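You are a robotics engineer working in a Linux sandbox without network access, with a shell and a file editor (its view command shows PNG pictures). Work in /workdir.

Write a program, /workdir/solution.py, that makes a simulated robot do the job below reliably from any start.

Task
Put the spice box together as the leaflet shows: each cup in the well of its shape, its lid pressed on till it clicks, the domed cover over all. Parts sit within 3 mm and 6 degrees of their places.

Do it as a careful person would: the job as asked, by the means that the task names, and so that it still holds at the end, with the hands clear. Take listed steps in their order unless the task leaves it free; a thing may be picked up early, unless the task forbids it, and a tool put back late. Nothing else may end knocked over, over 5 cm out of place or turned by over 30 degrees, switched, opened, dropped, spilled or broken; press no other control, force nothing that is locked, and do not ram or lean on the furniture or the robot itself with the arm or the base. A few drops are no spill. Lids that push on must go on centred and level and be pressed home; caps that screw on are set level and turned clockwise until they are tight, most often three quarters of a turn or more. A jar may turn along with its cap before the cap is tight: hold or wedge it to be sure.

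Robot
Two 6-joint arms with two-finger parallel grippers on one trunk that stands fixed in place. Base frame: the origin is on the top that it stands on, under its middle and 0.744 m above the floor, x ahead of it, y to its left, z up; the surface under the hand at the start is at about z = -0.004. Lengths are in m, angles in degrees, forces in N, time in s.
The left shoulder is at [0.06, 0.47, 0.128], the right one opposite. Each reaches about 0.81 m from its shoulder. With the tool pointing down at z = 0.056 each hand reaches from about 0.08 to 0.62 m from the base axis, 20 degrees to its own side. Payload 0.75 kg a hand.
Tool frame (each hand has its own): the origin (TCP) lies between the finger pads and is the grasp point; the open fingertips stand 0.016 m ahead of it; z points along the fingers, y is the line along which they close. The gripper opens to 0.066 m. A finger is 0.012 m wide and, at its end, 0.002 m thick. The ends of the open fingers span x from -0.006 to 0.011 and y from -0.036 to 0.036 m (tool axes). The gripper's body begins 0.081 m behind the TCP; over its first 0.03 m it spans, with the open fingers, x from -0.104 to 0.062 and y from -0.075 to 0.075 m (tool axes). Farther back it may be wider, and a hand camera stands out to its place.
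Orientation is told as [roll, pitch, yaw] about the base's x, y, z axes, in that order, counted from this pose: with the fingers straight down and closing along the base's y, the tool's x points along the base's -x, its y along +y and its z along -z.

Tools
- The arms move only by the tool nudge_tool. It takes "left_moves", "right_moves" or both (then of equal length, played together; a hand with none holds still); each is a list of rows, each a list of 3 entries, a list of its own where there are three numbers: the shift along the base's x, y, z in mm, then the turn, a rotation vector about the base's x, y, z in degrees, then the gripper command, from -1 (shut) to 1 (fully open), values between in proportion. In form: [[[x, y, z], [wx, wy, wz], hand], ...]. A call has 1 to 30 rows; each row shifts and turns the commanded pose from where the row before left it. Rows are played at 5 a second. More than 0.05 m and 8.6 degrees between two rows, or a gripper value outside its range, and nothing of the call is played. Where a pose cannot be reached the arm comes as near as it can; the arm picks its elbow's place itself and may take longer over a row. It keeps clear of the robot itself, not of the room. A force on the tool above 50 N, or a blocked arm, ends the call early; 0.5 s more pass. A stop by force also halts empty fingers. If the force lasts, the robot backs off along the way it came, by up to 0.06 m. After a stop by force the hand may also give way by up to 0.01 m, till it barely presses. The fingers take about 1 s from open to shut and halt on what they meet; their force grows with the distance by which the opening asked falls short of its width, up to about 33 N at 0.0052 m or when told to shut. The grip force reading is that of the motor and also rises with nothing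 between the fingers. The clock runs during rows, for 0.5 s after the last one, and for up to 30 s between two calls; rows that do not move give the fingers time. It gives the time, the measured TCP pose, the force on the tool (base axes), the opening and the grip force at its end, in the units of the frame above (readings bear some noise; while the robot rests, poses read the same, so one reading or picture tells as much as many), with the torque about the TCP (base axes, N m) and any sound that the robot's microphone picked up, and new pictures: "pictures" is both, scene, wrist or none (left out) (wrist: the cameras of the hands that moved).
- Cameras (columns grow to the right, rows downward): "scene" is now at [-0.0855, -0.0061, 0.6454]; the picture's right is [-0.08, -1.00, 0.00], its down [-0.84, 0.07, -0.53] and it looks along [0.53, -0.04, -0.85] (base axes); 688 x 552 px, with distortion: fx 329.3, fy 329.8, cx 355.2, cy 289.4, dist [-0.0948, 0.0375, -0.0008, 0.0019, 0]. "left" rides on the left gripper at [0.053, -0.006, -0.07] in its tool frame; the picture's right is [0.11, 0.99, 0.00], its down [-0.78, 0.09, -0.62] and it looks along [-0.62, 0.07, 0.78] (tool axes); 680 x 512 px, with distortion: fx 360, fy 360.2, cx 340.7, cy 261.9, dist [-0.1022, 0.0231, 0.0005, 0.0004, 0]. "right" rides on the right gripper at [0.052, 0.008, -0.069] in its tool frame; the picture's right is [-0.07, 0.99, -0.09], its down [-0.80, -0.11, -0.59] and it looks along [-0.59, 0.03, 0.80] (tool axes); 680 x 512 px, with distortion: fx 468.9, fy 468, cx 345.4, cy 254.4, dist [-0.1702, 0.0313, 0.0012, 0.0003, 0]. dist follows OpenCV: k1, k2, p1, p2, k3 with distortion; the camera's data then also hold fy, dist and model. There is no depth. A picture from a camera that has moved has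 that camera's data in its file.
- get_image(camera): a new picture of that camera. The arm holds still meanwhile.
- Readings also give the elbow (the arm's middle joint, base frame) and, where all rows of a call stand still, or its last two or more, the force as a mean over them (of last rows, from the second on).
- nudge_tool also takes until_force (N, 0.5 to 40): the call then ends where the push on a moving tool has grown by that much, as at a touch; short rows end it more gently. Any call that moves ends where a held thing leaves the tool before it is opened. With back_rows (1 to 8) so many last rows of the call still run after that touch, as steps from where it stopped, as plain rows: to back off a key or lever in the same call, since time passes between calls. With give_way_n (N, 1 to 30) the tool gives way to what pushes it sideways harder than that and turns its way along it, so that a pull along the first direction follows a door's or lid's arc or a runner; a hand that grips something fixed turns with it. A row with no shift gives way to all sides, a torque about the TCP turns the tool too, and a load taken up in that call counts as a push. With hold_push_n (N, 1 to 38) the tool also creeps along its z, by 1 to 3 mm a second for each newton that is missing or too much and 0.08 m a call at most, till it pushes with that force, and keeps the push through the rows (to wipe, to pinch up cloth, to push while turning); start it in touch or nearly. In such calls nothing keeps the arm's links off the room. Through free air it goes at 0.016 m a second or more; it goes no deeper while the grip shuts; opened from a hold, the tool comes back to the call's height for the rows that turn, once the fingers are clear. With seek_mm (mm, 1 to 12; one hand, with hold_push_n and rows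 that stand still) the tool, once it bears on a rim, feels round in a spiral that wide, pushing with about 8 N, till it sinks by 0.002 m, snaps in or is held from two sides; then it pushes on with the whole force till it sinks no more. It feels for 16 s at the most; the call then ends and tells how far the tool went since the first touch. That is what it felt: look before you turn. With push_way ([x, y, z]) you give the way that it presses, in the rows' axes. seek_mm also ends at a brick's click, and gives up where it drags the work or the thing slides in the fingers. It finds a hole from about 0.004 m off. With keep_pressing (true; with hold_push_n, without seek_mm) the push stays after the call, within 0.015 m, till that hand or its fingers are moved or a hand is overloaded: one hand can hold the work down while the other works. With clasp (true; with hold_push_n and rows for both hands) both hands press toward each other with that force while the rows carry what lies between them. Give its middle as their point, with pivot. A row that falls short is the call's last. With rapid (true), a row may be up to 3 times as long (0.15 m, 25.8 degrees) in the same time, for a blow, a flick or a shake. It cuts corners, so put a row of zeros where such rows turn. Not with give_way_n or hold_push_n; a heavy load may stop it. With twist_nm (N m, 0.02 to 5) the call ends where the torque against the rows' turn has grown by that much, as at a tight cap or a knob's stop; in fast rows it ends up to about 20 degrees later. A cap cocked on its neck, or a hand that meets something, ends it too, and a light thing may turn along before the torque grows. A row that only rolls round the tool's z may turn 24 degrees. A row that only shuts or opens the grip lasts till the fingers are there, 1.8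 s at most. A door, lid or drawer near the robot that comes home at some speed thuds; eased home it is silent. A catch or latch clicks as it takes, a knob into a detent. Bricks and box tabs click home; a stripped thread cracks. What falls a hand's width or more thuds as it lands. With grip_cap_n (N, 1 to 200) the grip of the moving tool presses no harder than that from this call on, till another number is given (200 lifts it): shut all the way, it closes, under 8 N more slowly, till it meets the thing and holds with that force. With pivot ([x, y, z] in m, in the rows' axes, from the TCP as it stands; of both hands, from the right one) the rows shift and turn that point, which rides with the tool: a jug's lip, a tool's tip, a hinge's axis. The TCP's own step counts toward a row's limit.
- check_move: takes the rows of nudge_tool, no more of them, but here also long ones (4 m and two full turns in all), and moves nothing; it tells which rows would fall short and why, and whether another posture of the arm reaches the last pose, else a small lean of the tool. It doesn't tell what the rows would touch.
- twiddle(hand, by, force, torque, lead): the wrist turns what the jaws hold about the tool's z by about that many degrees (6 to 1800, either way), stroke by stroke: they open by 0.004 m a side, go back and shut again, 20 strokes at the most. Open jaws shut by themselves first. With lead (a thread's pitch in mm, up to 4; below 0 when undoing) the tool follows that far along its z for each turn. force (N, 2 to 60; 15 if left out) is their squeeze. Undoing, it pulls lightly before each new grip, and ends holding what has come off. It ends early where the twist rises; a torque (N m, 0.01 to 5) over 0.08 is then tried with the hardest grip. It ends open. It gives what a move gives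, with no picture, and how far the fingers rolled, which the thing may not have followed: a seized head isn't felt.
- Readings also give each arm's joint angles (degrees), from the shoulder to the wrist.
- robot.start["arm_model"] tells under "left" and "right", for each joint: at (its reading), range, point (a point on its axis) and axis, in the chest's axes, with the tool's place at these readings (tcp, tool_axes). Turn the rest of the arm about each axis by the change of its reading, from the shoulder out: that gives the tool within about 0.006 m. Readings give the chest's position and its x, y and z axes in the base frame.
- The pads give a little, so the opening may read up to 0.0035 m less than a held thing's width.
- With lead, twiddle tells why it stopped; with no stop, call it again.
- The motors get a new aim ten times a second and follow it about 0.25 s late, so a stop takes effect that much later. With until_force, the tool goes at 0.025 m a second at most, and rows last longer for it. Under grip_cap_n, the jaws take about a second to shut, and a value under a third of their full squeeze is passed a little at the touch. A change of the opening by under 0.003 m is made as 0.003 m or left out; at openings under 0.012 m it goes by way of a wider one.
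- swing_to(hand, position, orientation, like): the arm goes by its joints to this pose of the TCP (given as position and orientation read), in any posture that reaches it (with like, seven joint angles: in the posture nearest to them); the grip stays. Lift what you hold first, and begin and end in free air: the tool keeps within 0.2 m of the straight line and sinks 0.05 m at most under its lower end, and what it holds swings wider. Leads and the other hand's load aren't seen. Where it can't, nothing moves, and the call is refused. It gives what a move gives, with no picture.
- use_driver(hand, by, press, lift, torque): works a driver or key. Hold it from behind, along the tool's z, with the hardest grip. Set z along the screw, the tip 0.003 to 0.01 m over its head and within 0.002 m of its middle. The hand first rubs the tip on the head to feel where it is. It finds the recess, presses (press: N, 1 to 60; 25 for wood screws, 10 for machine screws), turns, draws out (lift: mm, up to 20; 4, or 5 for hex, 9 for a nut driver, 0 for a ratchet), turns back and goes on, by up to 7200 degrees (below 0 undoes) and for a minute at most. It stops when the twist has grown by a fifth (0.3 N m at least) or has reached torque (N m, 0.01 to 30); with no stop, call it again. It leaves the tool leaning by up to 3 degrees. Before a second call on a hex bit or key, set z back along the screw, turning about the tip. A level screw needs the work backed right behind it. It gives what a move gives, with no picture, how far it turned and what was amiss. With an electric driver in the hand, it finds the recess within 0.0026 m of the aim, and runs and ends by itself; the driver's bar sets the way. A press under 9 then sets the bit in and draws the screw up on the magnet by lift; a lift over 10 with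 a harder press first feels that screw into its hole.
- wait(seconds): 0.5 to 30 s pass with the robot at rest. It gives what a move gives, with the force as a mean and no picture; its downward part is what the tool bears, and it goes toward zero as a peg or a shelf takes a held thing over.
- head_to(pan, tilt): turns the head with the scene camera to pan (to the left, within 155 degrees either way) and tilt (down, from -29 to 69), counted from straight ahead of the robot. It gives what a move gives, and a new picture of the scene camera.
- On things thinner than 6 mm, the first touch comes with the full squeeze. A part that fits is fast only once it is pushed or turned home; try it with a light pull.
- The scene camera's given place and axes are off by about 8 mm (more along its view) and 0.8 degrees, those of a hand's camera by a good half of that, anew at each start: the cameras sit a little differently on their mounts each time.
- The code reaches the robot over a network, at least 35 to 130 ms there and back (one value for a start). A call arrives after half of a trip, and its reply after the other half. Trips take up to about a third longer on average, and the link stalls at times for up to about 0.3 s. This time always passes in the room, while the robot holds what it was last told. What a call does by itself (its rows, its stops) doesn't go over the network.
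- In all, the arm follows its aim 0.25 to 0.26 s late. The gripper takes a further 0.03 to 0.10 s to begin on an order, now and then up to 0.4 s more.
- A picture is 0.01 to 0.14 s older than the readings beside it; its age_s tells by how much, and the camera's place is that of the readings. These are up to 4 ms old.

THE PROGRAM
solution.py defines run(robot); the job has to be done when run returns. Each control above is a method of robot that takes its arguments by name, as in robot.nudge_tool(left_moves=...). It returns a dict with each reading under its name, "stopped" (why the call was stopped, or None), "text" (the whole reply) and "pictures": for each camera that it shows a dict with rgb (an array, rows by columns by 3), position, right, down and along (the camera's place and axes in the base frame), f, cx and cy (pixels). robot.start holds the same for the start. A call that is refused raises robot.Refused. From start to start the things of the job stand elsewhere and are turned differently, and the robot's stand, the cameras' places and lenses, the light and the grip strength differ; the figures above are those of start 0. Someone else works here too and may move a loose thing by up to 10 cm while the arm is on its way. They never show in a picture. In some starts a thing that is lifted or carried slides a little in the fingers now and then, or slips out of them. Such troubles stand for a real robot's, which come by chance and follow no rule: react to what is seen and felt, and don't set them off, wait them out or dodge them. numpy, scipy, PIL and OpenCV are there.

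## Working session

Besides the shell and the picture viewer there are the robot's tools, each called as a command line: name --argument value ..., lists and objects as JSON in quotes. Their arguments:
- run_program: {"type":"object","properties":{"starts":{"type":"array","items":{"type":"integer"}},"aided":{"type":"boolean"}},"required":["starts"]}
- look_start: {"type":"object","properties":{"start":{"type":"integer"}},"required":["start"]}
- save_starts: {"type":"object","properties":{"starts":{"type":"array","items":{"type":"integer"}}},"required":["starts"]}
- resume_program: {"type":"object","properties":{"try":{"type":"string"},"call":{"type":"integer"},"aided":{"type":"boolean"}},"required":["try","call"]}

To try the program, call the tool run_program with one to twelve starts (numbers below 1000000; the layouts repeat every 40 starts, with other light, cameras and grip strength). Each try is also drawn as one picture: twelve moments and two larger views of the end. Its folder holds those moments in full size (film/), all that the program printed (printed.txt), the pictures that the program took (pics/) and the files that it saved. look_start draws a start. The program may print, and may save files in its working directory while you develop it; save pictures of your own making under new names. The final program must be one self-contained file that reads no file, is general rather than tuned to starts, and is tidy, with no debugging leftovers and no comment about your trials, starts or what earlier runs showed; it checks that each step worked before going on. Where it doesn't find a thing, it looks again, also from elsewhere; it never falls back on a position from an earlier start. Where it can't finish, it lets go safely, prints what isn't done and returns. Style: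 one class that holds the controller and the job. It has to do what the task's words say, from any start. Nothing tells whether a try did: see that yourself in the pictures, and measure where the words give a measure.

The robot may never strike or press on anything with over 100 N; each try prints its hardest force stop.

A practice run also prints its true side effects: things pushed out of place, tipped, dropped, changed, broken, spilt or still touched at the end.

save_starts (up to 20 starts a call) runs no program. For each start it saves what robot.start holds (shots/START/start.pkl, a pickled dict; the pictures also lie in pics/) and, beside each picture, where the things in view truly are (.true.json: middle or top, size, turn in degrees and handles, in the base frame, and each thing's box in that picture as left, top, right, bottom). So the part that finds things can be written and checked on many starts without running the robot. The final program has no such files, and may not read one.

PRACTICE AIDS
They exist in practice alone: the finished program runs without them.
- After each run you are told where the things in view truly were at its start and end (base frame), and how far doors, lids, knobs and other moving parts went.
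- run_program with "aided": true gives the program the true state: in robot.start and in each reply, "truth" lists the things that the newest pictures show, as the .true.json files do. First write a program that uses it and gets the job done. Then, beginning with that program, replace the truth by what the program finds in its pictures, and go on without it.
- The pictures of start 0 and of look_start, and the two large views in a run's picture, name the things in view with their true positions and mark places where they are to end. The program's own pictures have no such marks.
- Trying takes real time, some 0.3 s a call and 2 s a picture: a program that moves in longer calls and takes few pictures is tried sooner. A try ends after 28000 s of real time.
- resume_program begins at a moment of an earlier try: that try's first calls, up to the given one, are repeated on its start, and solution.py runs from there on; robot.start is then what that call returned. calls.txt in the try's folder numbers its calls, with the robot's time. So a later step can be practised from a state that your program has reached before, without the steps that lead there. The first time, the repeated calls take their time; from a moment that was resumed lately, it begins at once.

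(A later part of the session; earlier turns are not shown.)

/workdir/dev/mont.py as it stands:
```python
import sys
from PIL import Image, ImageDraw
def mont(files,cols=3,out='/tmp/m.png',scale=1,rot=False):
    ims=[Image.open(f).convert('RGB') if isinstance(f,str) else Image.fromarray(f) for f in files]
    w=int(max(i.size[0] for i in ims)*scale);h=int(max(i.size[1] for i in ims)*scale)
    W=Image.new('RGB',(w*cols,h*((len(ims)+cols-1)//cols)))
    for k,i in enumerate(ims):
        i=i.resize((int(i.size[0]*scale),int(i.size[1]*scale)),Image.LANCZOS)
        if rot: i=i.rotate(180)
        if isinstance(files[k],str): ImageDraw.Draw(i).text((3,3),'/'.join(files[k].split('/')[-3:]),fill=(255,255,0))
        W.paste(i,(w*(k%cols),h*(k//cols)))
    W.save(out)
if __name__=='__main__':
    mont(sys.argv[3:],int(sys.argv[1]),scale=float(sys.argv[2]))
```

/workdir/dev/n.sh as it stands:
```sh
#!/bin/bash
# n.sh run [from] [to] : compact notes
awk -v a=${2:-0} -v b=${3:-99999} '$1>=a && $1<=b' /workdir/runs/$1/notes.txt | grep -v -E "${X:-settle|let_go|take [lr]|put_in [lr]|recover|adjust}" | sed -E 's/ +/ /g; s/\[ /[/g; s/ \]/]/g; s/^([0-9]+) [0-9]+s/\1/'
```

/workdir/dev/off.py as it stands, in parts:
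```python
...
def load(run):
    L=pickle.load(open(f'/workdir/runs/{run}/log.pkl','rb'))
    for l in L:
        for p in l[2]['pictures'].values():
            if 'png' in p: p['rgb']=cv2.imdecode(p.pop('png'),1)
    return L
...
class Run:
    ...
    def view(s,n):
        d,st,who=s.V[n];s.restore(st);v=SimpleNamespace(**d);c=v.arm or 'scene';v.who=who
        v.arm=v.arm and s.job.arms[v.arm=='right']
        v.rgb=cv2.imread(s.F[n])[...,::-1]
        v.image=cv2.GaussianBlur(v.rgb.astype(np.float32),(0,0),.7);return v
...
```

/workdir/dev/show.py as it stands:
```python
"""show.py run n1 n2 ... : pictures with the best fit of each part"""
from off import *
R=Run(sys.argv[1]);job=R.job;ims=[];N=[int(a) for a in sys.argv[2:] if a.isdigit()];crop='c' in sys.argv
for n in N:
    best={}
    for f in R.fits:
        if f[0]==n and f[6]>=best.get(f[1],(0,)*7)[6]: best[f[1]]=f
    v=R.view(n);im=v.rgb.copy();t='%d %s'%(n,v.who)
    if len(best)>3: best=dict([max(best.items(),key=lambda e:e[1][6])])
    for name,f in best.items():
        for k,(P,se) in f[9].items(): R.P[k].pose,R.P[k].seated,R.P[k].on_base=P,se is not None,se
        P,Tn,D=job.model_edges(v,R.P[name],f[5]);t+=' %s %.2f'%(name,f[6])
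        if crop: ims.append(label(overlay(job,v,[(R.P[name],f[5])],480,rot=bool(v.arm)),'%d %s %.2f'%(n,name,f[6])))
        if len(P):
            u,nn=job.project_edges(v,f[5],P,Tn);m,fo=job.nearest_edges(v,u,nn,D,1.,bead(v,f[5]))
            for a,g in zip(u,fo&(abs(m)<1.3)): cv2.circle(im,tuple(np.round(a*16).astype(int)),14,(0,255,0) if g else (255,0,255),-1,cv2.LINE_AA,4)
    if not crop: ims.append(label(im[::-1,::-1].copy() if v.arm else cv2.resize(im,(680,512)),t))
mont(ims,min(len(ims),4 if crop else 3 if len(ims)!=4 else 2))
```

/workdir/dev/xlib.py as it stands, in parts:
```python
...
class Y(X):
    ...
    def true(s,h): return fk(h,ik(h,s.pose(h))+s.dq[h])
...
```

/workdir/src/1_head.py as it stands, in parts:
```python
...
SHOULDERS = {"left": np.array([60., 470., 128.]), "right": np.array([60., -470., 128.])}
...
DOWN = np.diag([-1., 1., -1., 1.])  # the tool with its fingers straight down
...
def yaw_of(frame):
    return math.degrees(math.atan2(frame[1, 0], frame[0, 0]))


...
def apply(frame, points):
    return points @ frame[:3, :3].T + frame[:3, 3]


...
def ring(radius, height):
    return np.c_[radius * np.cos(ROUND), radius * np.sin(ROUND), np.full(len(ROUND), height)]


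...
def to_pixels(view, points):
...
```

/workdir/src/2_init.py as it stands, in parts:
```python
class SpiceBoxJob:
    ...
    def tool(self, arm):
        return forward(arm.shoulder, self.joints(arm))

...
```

View /workdir/runs/013_start9/film.png

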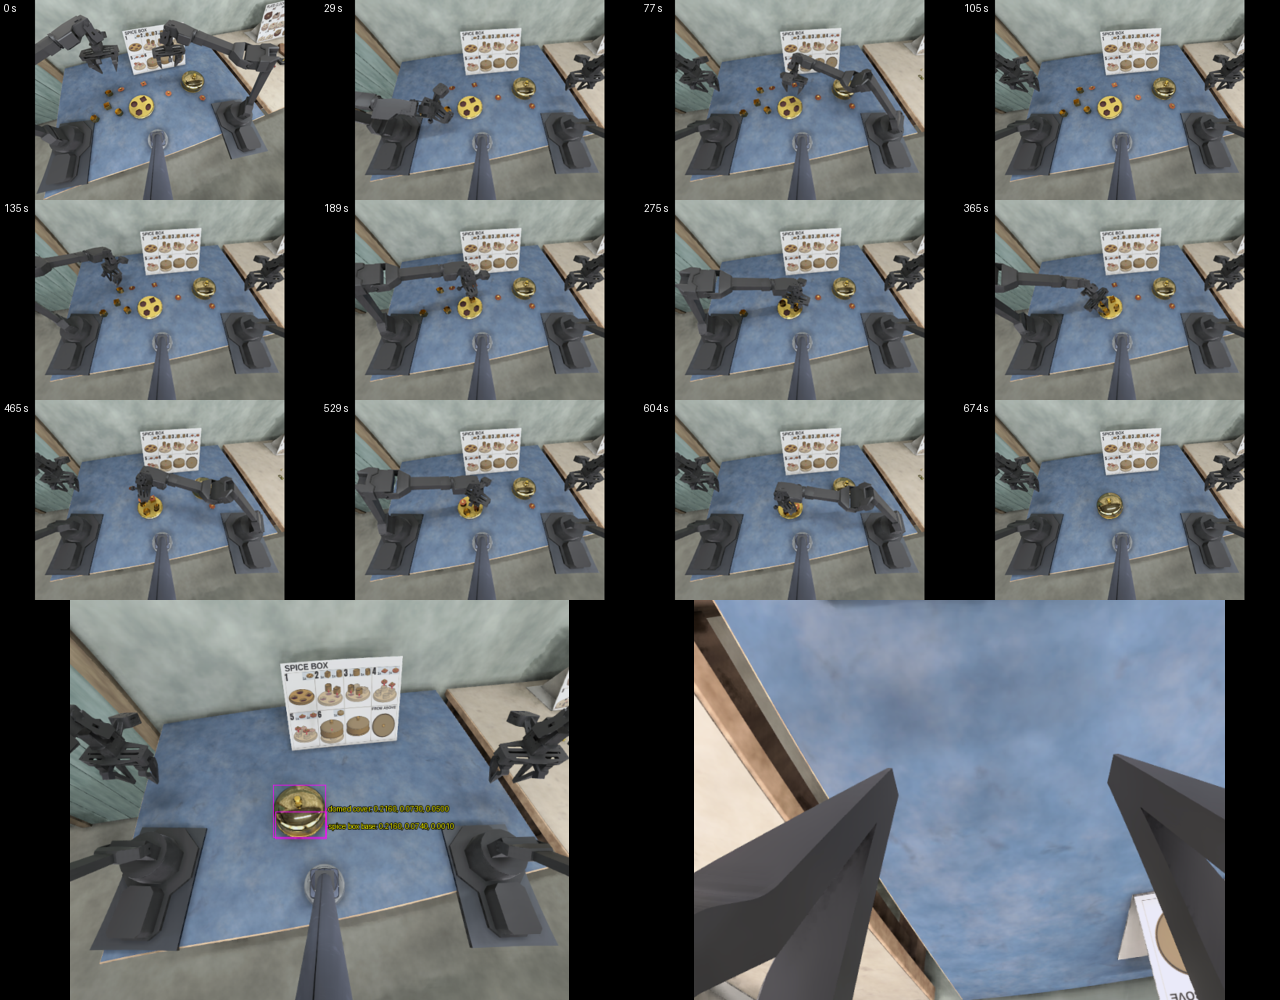

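```bash
cd /workdir && X="settle|let_go|take [lr]|put_in [lr]|recover|adjust|track .* cup" dev/n.sh 013_start6 100 330
```

```text
100 track base q0.98/81 [0.6 -0.2 -0.3] [0. 0. -0.3] z0.7
100 seated square cup 0.93 [1.5 -0. 5.2] [0.3 -4.4 0.9]
103 press 5.0 [0.5 1.1 4.2] [0.1 -0. 0.1] F [0.1 -4. 8.1]
104 press 10 [1.3 2.1 2.2] [0.3 -0.1 0.] F [2.4 -2.3 13.6]
105 press 15 [1.8 2.5 0.2] [0.3 0. 0.1] F [0.5 0.8 18.2]
106 press 20 [1.9 2.9 -1.] [0.4 0. 0.3] F [-0.2 4.9 18.9]
107 press 25 [2.1 2.8 -1.1] [0.5 -0. 0.4] F [2.5 -3.5 21.9]
112 track base q0.96/96 [-0.6 -0.1 0.1] [0.1 -0.1 0.3] z0.7
112 seated square cup 0.84 [0.2 -0.7 2.9] [-4.2 -0.7 0.1]
112 home True
113 PLAN round cup left e0.0 lean-0 final [238.5 284.3] [225. 51.] 0.2s
121 held 1 q0.79/120 [-0.4 -0.4 0.1] [0.1 0.1 0.] pinch [3.1 0.4 7.2] w38.4
124 held 1 q0.90/136 [0.3 -0.2 0.1] [0. -0.3 0.] pinch [2.7 0.5 7.1] w38.4
124 track base q0.79/117 [0.5 -0.4 -0.2] [-0.2 0.2 0.1] z0.5
126 held 1 q0.85/132 [-0.3 0. -0.1] [-0.1 0.1 0.] pinch [2.9 0.2 7.3] w38.4
126 track base q0.79/135 [-0.1 0.1 -0.2] [-0.3 0.2 0.] z0.4
131 press 6.0 0 [-0. -0.5 9.5] [-0. 0.1 0.1] F [-0.1 -0.6 8.8]
132 press 6.0 1.2 [0. -0.5 9.3] [-0.1 -0.2 0.1] F [5.1 -10.6 2.5]
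133 press 10 [0.1 -0.4 8.1] [-0.1 -0.1 -0.] F [-2.5 1.6 12.6]
134 press 15 [0.1 -0.5 7.8] [-0.1 -0.1 -0.] F [0.4 -2.4 18.8]
141 track base q0.76/242 [0.1 0.4 0.2] [-0.2 0.3 -0.1] z0.6
141 seated round cup 0.96 [0.7 -1.2 6.1] [-0.5 -0.5 -0.]
144 press 5.0 [0.7 -0. 6.8] [0. -0.1 0.1] F [2.2 -5. 9.1]
145 press 10 [0.7 -0.3 6.5] [-0.1 -0.1 -0.] F [3. -4.7 15.3]
146 press 15 [0.8 -0.6 6.4] [-0.3 -0.2 -0.] F [3.1 -5.8 19.4]
147 press 20 [0.5 -0.1 4.5] [-0.1 -0.1 -0.] F [2.6 -5.4 18.5]
148 press 25 [0.7 -0.6 3.8] [-0.3 -0.2 -0.1] F [3.5 -8.3 27.1]
149 press 30 [0.6 -0.5 3.4] [-0.3 -0.2 -0.1] F [2.5 -4.1 29.7]
150 press 35 [0.4 0.1 1.7] [-0.2 -0.2 0.] F [-0.8 1.6 29.4]
155 track base q0.73/244 [0.1 -0.2 0.4] [-0.1 0.3 0.] z1.0
155 seated round cup 0.96 [0.4 -1.3 0.4] [-0.1 -1. -0.]
155 home False
156 PLAN oval cup right e2.3 lean-12 final [417.6 -24.1] [242.6 -38.5] 0.2s
167 held 28 q0.86/99 [-0.7 -0.2 0.2] [-0.2 0.6 -0.5] pinch [5.5 -0.2 4.7] w30.1
171 held 1 q0.88/131 [0.1 0. -0.2] [0. 0.2 0.6] pinch [5.3 -0.2 4.8] w30.1
171 track base q0.78/154 [0.2 -0.3 0.7] [0.2 -0.2 0.7] z1.6
173 held 1 q0.90/134 [0.1 0.4 0.2] [0.1 0. -0.1] pinch [5.2 0.1 4.6] w30.1
173 track base q0.75/109 [0.1 0.4 0.1] [0.1 -0.1 0.1] z1.7
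176 press 6.0 0 [-0.3 -0.5 8.6] [-0.1 0.1 0.] F [0.7 2.3 10.5]
177 press 10 [-0.8 -0.5 5.4] [-0.3 0.2 -0.] F [1.9 4. 13.7]
178 press 15 [-0.4 -0.2 3.6] [-0.1 0.1 0.] F [0.9 3.4 19.]
185 track base q0.57/149 [-0.4 -0.4 -0.3] [0.3 -0.1 -0.6] z1.4
185 !! put_in the base is not where it was
194 track base q0.70/313 [1.3 -0.4 1.9] [0.3 -0.2 0.4] z1.9
194 PLAN oval cup right e0.2 lean-0 final [243.5 -38.2] [243.3 -38.9] 0.2s
202 held 1 q0.87/104 [0.5 -0.3 -0.2] [-0.2 -0.9 1.] pinch [4.7 0.2 8.3] w29.8
205 held 1 q0.95/132 [0.2 0. -0.1] [0.1 0.4 0.3] pinch [4.3 0.1 8.4] w29.8
205 track base q0.75/146 [-2.5 -1.1 0.] [0.3 -0.2 -1.9] z1.9
207 held 1 q0.87/124 [-0. 0.1 0.3] [-0.1 -0.3 -0.2] pinch [4.4 0.2 8.1] w29.8
207 track base q0.63/90 [-0.2 0.1 0.1] [0.1 -0.1 -0.1] z2.0
212 press 6.0 0 [0.3 0.6 7.7] [-0.1 -0. 0.2] F [0.3 5.3 8.5]
213 press 10 [0.4 0.3 6.] [0.1 0.1 0.1] F [1.6 4. 12.8]
214 press 15 [0.6 0.4 4.2] [0.1 -0.1 -0.] F [0.7 0.6 17.5]
221 track base q0.61/162 [0.1 0.1 -0.] [0.5 -0.1 0.5] z2.0
221 seated oval cup 0.88 [0.1 -0.2 3.5] [-0.1 0.1 -0.6]
227 press 5.0 [0.6 -0.5 3.] [-0. 0.1 -0.1] F [0.6 0.4 7.5]
228 press 10 [1. -0.3 2.6] [0. -0.2 -0.1] F [-0.3 -2.2 15.7]
229 press 15 [1. -0.3 2.5] [0.1 -0.2 -0.] F [0.9 1.2 18.]
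230 press 20 [0.7 -0.4 1.3] [0.2 -0.2 0.1] F [2.3 2.7 21.9]
231 press 25 [0.8 -0.4 0.6] [0.1 -0.1 0.2] F [-1.3 -3.4 22.4]
232 press 30 [0.6 -0.4 -1.7] [-0.1 -0. 0.1] F [0.9 -0.5 24.7]
233 press 35 [0.8 -0.7 -1.8] [0. -0.3 0.] F [4.4 8.6 21.]
238 track base q0.66/199 [0.2 -0.3 -0.1] [0.5 -0.1 -0.] z1.9
238 seated oval cup 0.90 [0.4 -0.2 -0.9] [0.4 -0.4 -0.8]
238 home True
239 PLAN hexagonal cup left e0.1 lean-0 final [59.4 145.8] [187.2 -3.3] 0.2s
252 held 1 q0.94/131 [0.1 0.4 0.5] [0.1 -0.3 -0.] pinch [5.6 0.3 9.4] w35.7
255 held 1 q0.96/137 [-0.2 -0.1 -4.] [-0.6 0.6 0.2] pinch [5.7 0.4 13.3] w35.7
255 track base q0.65/105 [0.4 0.4 -1.4] [-0.2 0.2 -0.1] z0.4
257 held 1 q0.97/139 [-0.1 -0.2 0.2] [0. 0. -0.4] pinch [5.5 0.4 13.2] w35.7
257 track base q0.58/64 [-0.3 -0. 0.1] [0. 0.1 -0.3] z0.5
257 !! put_in the base is not where it was
266 track base q0.74/431 [-0.5 0. 1.1] [0. -0.1 0.2] z1.1
266 PLAN hexagonal cup left e0.0 lean-1 final [224.2 470.3] [187.3 -2.7] 0.0s
270 held 1 q0.98/140 [0. 0.4 -0.5] [-0. 0.2 0.] pinch [6. 0.4 13.6] w35.7
270 track base q0.65/114 [0.1 0.3 -1.4] [-0.2 0.2 0.] z-0.3
272 held 1 q0.97/138 [-0.1 -0.2 0.1] [0. -0. 0.1] pinch [5.7 0.3 13.6] w35.7
272 track base q0.61/68 [-0.1 -0.4 0.6] [-0. 0.1 -0.3] z0.3
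276 press 6.0 0 [-0.2 -0. 7.9] [-0.1 0.1 -0.2] F [-0.9 0.7 7.1]
277 press 10 [-0.1 -0.2 5.4] [-0.1 -0.1 0.3] F [-0.4 2.2 13.2]
278 press 15 [-0.1 -0.3 4.5] [-0.2 -0.1 0.2] F [1.5 -6.6 20.1]
285 track base q0.63/184 [0.1 -0.2 -0.2] [0.4 0.2 -0.2] z0.2
285 seated hexagonal cup 0.94 [0.2 -0.1 5.1] [0.1 -0.1 0.5]
290 press 5.0 [0.6 0. 4.2] [0. -0. -0.1] F [-2.1 6.6 5.6]
291 press 10 [0.7 -0.5 3.8] [-0.1 -0. 0.] F [0.9 -2.3 15.1]
292 press 15 [0.9 -0.9 3.5] [-0.2 -0. 0.1] F [-0.7 1.8 16.8]
293 press 20 [0.8 -0.8 2.3] [-0.2 -0. 0.1] F [0.5 -3.3 22.5]
294 press 25 [0.6 -0.6 0.1] [-0.2 -0.1 0.2] F [0.3 1.8 23.3]
295 press 30 [0.7 -0.2 -0.2] [-0.1 -0.1 -0.1] F [3.1 -9.7 30.5]
300 track base q0.60/188 [0.2 1.5 2.1] [0.2 -0.1 -0.] z2.3
300 !! put_in the base is not where it was
309 track base q0.67/358 [-3.1 -0.1 0.9] [-0.1 0.1 -0.] z0.9
309 PLAN hexagonal cup right e0.0 lean-0 final [187.3 -2.9] [187.1 -2.9] 0.2s
317 held 1 q0.91/97 [-0.2 -0.1 0.3] [-0.2 0.2 0.1] pinch [4.3 0.3 8.2] w35.7
320 held 1 q0.94/130 [0.5 0.5 -0.1] [0.4 -0.2 -0.1] pinch [3.9 -0. 8.3] w35.7
320 track base q0.35/101 [-1. -3.1 -1.2] [0.2 0.1 -0.2] z-0.4
320 !! put_in the base is not where it was
329 track base q0.81/427 [-0.3 0.2 0.2] [0.2 -0. 0.1] z0.2
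329 PLAN hexagonal cup right e0.1 lean-0 final [224.6 -469.9] [181.5 -7.6] 0.0s
```

```bash
cd /workdir && X="let_go|take [lr]|put_in [lr]|recover|adjust" dev/n.sh 013_start9 205 249
```

```text
206 settle 2 [-0.2 -0.4 -0.4] [0. 0.1 -0.1]
207 press 6.0 0 [-0.5 0.2 6.8] [0.2 0.5 0.2] F [-2.5 -0.5 7.1]
208 press 10 [0. -0.2 3.7] [0.1 0. -0.1] F [1. -1.8 12.5]
209 press 15 [-0.2 -0.5 1.2] [0.1 -0.2 -0.1] F [-0.7 2.6 17.2]
216 track base q0.89/344 [0.3 -0. 0.4] [0.3 0.2 -0.2] z0.8
216 seated hexagonal cup 0.87 [-1. 0.8 2.6] [-0.2 0.1 0.2]
219 settle 2 [-0.4 -0.5 0.9] [0. -0.2 -0.1]
220 press 5.0 [-0.5 -0.2 4.1] [-0.2 0.1 0.1] F [-2.9 3.6 12.7]
221 press 10 [-0.2 -0.2 3.5] [0. 0.1 -0.2] F [-5.3 8.9 14.6]
222 press 15 [0. 0.3 2.4] [0. 0. -0.1] F [-0.7 1.2 19.8]
223 press 20 [-0.2 0. 2.3] [-0. -0.1 -0.1] F [3.1 -1.1 27.5]
224 press 25 [-0.4 -0.2 2.3] [-0.1 -0. -0.1] F [-2.1 0.5 28.4]
225 press 30 [-0.4 -0.2 2.2] [-0.1 -0. -0.1] F [0.8 -2.5 33.4]
226 press 35 [-0.6 0.1 1.9] [-0.1 -0.1 -0.2] F [-1.5 -0.9 35.6]
231 track base q0.89/347 [-0.1 0.1 0.1] [0.2 0.3 0.] z0.9
231 seated hexagonal cup 0.89 [-0.5 -0.6 -2.3] [-1.4 0.2 -0.1]
231 home False
232 PLAN square lid left e0.9 lean-0 final [385.2 52.3] [257.1 60.8] 0.2s
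235 track square lid q0.93/143 [0. 0.4 0.3] [-0. -0.1 -0.3] z1.6
236 settle 1 [0. 0.2 -1.8] [0. 0.1 -0.]
237 track square lid q0.94/144 [0.1 -0.4 0.] [0. -0.1 -0.] z1.6
238 settle 1 [0.1 -0.4 -0.7] [0.1 -0.1 0.2]
240 held 1 q0.92/85 [0.2 0.6 -0.] [0.3 -0.2 -0.] pinch [4.2 0.5 7.] w11.9
243 held 1 q0.88/82 [0.3 -0.1 -0.2] [-0. -0.3 0.1] pinch [4. 0.6 7.3] w11.9
243 track base q0.83/216 [0.7 -0.2 -0.4] [0.2 -0.2 0.4] z0.5
245 settle 2 [-0.3 -0.7 -2.] [0. 0.1 -0.2]
246 held 28 q0.77/73 [-0.5 1.2 1.6] [1.1 -1.7 1.] pinch [5.2 0.2 5.7] w11.9
246 track base q0.88/212 [-0.2 -0.1 0.1] [0.1 -0.2 0.1] z0.6
247 settle 1 [-0.8 -0.3 -2.] [0.1 0.3 -0.1]
248 settle 1 [-0.3 -0.7 -0.1] [-0. 0.2 -0.2]
249 press 6.0 0 [0.9 -1.3 5.2] [-0.5 -0.2 0.1] F [1.8 -6.1 13.7]
```

```bash
cd /workdir && X="let_go|take [lr]|put_in [lr]|recover|adjust|track .* cup" dev/n.sh 013_start6 80 102; X="let_go|take [lr]|put_in [lr]|recover|adjust|settle" dev/n.sh 013_start6 350 430 | cut -c1-120; cd dev; cat > /tmp/q.py <<'EOF'
from off import *
R=Run('013_start6');job=R.job
for n in (100,112):
    v=R.view(n);print(n,yaw_of(v.tool@DOWN),yaw_of(job.base.pose),job.scale)
print([(c[0],round(c[3]['left_grip_width']*1000,1)) for c in R.calls if 99<c[0]<112])
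EOF
PYTHONPATH=. python3 /tmp/q.py; python3 show.py 013_start6 100 112 155 300
```

```text
80 settle 4 [0.3 0.2 1.1] [0.2 0.1 0.1]
82 held 1 q0.82/116 [-0.3 0.1 -0.1] [0.2 0. 0.1] pinch [6.1 0.2 11.7] w32.9
85 held 1 q0.94/133 [0.5 -0.3 -0.1] [-0.1 -0.1 -0.4] pinch [5.5 0.2 11.8] w32.9
85 track base q0.98/87 [-0.5 0.6 0.7] [0. -0.1 -0.1] z0.7
87 settle 2 [0.5 0.2 -2.2] [0.2 0.2 0.]
88 held 1 q0.91/127 [-0.3 0.2 -0.3] [0.1 0.3 0.2] pinch [5.7 0.2 12.] w32.9
88 track base q0.99/72 [-0.3 0.3 0.2] [0. -0. 0.1] z1.0
89 settle 1 [-0.4 -0.7 -1.1] [0.2 -0.1 0.1]
90 settle 1 [0.4 0. -0.3] [-0. 0.1 0.2]
91 press 6.0 0 [0.3 -0.6 7.3] [0.1 -0.1 -0.2] F [0.5 -0.1 7.3]
92 press 10 [0.3 -0.7 6.8] [-0.5 -0.3 -0.] F [5.6 -10.8 8.1]
93 press 15 [-0.1 -0.4 4.5] [0. -0. -0.] F [-0.3 4.3 14.]
100 track base q0.98/81 [0.6 -0.2 -0.3] [0. 0. -0.3] z0.7
100 seated square cup 0.93 [1.5 -0. 5.2] [0.3 -4.4 0.9]
102 settle 1 [-0.1 0.7 -1.2] [0. 0.1 0.1]
351 press 5.0 [-0.2 0.2 4.5] [0.2 0.1 0.2] F [4.2 12.7 2.8]
352 press 10 [-0.3 0.3 4.4] [0.2 -0.1 0.2] F [2.8 4.8 15.]
353 press 15 [0. 1.2 4.1] [0.3 -0.2 0.2] F [1.2 2.2 18.3]
354 press 20 [-0.4 0.9 1.7] [0.1 0. 0.1] F [-2.1 -1.1 20.]
355 press 25 [-0.2 0.8 -0.] [0.2 -0. 0.1] F [-2. -3.4 23.9]
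356 press 30 [-0.4 0.1 -0.3] [0. 0. -0.] F [0. -2.6 26.6]
361 track base q0.69/292 [-0. -0.2 -0.5] [-0.1 0.4 0.] z0.8
361 seated hexagonal cup 0.91 [0.2 0. 0.5] [-0.2 0.3 -0.6]
361 home True
362 PLAN square lid right e1.0 lean-0 final [347.1 -143.6] [271.6 6.7] 0.2s
365 track square lid q0.93/142 [0.2 -0.1 -0.] [0. 0.1 -0.] z-0.8
367 track square lid q0.97/147 [-0.2 0.3 -0.1] [0. 0.2 -0.] z-0.9
372 held 1 q0.95/82 [-0.4 0.2 0.7] [0.1 0.3 0.2] pinch [4.6 0.2 8.7] w11.8
375 held 1 q0.90/75 [0.4 -0. -0.7] [0. -0.2 9.4] pinch [4.6 -0.1 9.4] w11.5
375 track base q0.58/174 [1. -0.5 1.9] [-0.2 0. 1.] z2.7
375 !! put_in the base is not where it was
384 track base q0.83/520 [0.8 -0.1 0.4] [-0.1 -0.2 -0.1] z0.4
384 PLAN square lid right e0.7 lean0 final [225.6 -470.5] [271.6 6.9] 0.0s
388 held 1 q0.93/77 [-0.4 -0. 0.1] [-0.2 -0.1 2.2] pinch [4.6 0.3 9.4] w11.5
388 track base q0.67/203 [-0.1 0.3 0.7] [-0. 0.1 1.2] z1.0
390 held 28 q0.79/67 [-0.6 -1.1 1.] [-0.1 0.8 0.1] pinch [5.7 0.4 8.4] w11.5
390 track base q0.62/155 [0.1 -0. -1.2] [0.1 0.1 0.3] z-0.2
394 press 6.0 0 [0.7 2.7 5.8] [1. -0.4 -0.2] F [5.5 10.2 13.7]
395 press 6.0 1.2 [-0.2 1.9 6.1] [0.6 -0.2 -0.1] F [-4.2 -12.2 8.1]
396 press 6.0 2 [-0.6 0.5 6.1] [0.5 -0.2 0.] F [-4.8 -12. 8.4]
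397 press 6.0 2.8 [-1.2 0.3 6.1] [0.5 -0.2 0.2] F [-5.5 -13.9 8.6]
398 press 6.0 3.6 [-1.4 0.2 6.] [0.2 0.1 -0.2] F [-5.9 -13.2 7.4]
399 press 6.0 4.4 [-1.8 0.5 5.7] [0.3 -0.3 0.2] F [-5.3 -13. 9.]
400 press 10 [-1.9 0.6 5.6] [0.3 0.2 0.3] F [1.1 4.3 14.2]
401 press 15 [-1.9 0.6 5.5] [0.1 0.3 -0.3] F [0.8 3.7 17.7]
402 press 20 [-1.5 -0. 4.3] [0.2 0.1 0.2] F [1.4 5.2 23.6]
403 press 25 [-1.8 -0.2 3.4] [-0. 0.2 0.] F [-6.9 -11.9 21.8]
404 press 30 [-2.6 -0.9 2.3] [-0.1 0.4 -0.2] F [0.8 4.2 31.2]
405 press 35 [-2.6 -0.8 2.3] [-0.1 0.4 -0.1] F [-4.2 -7.2 31.6]
412 track base q0.79/211 [-0.3 -0.6 1.] [-0.5 0.2 -1.3] z0.7
412 seated square lid 0.86 [0.1 3. 2.8] [3.8 0. 1.3]
412 home False
430 real 569Traceback (most recent call last):
  File "/tmp/q.py", line 1, in <module>
    from off import *
  File "/workdir/dev/off.py", line 4, in <module>
    open('/tmp/sol_off.py','w').write(src);exec(compile(src,'/tmp/sol_off.py','exec'))
                                           ~~~~^^^^^^^^^^^^^^^^^^^^^^^^^^^^^^^^^^^^^^^
  File "/tmp/sol_off.py", line 11, in <module>
    import cv2
ModuleNotFoundError: No module named 'cv2'
```

View /tmp/m.png

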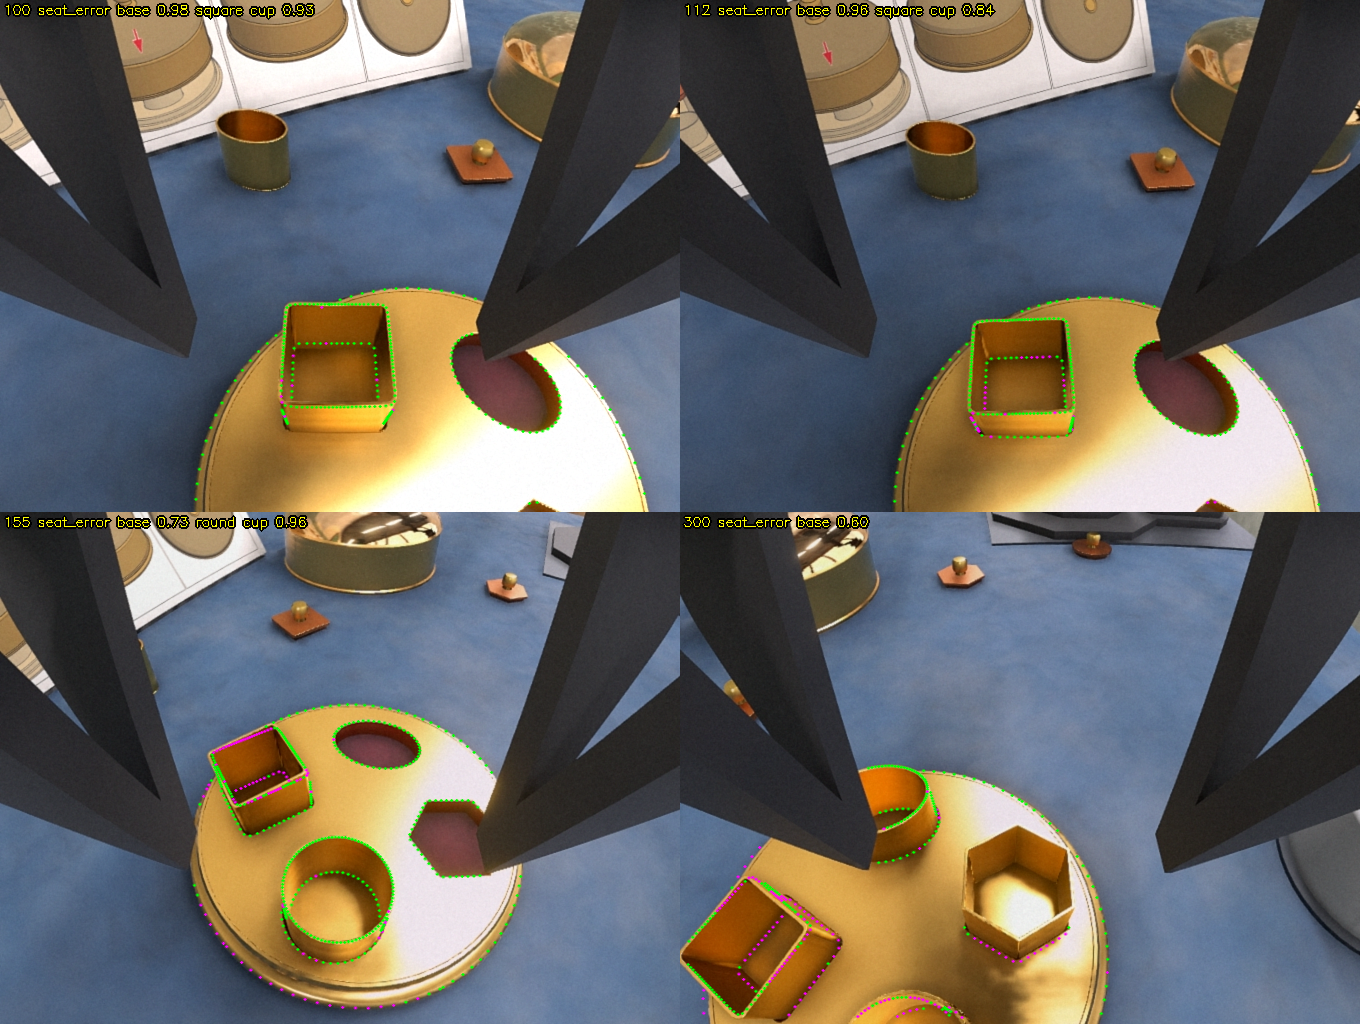

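```bash
cd /workdir/dev; cat > q.py <<'EOF'
from off import *
import json
R=Run('013_start6');job=R.job
ims=[]
def draw(v,im,P,c):
    u=to_pixels(v,P);cv2.polylines(im,[np.round(u*16).astype(np.int32)],True,c,1,cv2.LINE_AA,4)
cands=[]
for n in sorted(R.V):
    if n<55: continue
    d=R.V[n][0];v=SimpleNamespace(**d)
    for side,sh in SHOULDERS.items():
        p=np.array([[sh[0],sh[1],70.]]);l=apply(inv(v.pose),p)[0];u=to_pixels(v,p)[0]
        if d['arm'] and l[2]>50 and 60<u[0]<620 and 70<u[1]<440: cands.append((round(norm(l)),n,side,d['arm']))
print(sorted(cands)[:12])
for _,n,side,_ in sorted(cands)[:3]+[(0,max(n for n in R.V if not R.V[n][0]['arm']),'right',0)]:
    v=R.view(n);im=v.rgb.copy();sh=SHOULDERS[side]*(1,1,0)
    for r,z,c in((85,0,(255,0,0)),(70,75,(0,255,0)),(55,150,(255,255,0))): draw(v,im,ring(r,z)+sh,c)
    ims.append(im[::-1,::-1].copy() if v.arm else cv2.resize(im[296:552,348:688],None,fx=2,fy=2))
mont(ims,2)
ds=[]
for s in range(20):
    T={}
    for f in glob.glob(f'/workdir/shots/{s}/pics/*.true.json'):
        j=json.load(open(f));j=j if isinstance(j,list) else j.get('things',j)
        for t in j: T[t['name']]=t
    for k,t in T.items():
        if k!='leaflet': c=np.array(t['centre'][:2])*1000;ds.append((round(min(norm(c-sh[:2]) for sh in SHOULDERS.values())),s,k,c.round()))
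ds.sort(key=lambda d:d[0])
for d in ds[:8]+ds[-6:]: print(d)
EOF
python3 q.py
```

```text
[]
(128, 6, 'round copper lid', array([  69., -342.]))
(155, 6, 'oval copper lid', array([118., 326.]))
(156, 4, 'oval copper lid', array([159., 349.]))
(158, 9, 'hexagonal spice cup', array([168., 355.]))
(160, 1, 'round copper lid', array([ 134., -328.]))
(168, 13, 'hexagonal copper lid', array([ 178., -350.]))
(168, 19, 'square copper lid', array([ 228., -469.]))
(174, 16, 'square spice cup', array([ 77., 297.]))
(570, 14, 'hexagonal spice cup', array([504., 112.]))
(580, 1, 'round spice cup', array([442., -34.]))
(590, 13, 'spice box base', array([438.,  17.]))
(614, 1, 'hexagonal spice cup', array([474.,  17.]))
(622, 17, 'square spice cup', array([509.,  40.]))
(624, 18, 'hexagonal spice cup', array([484.,  12.]))
```

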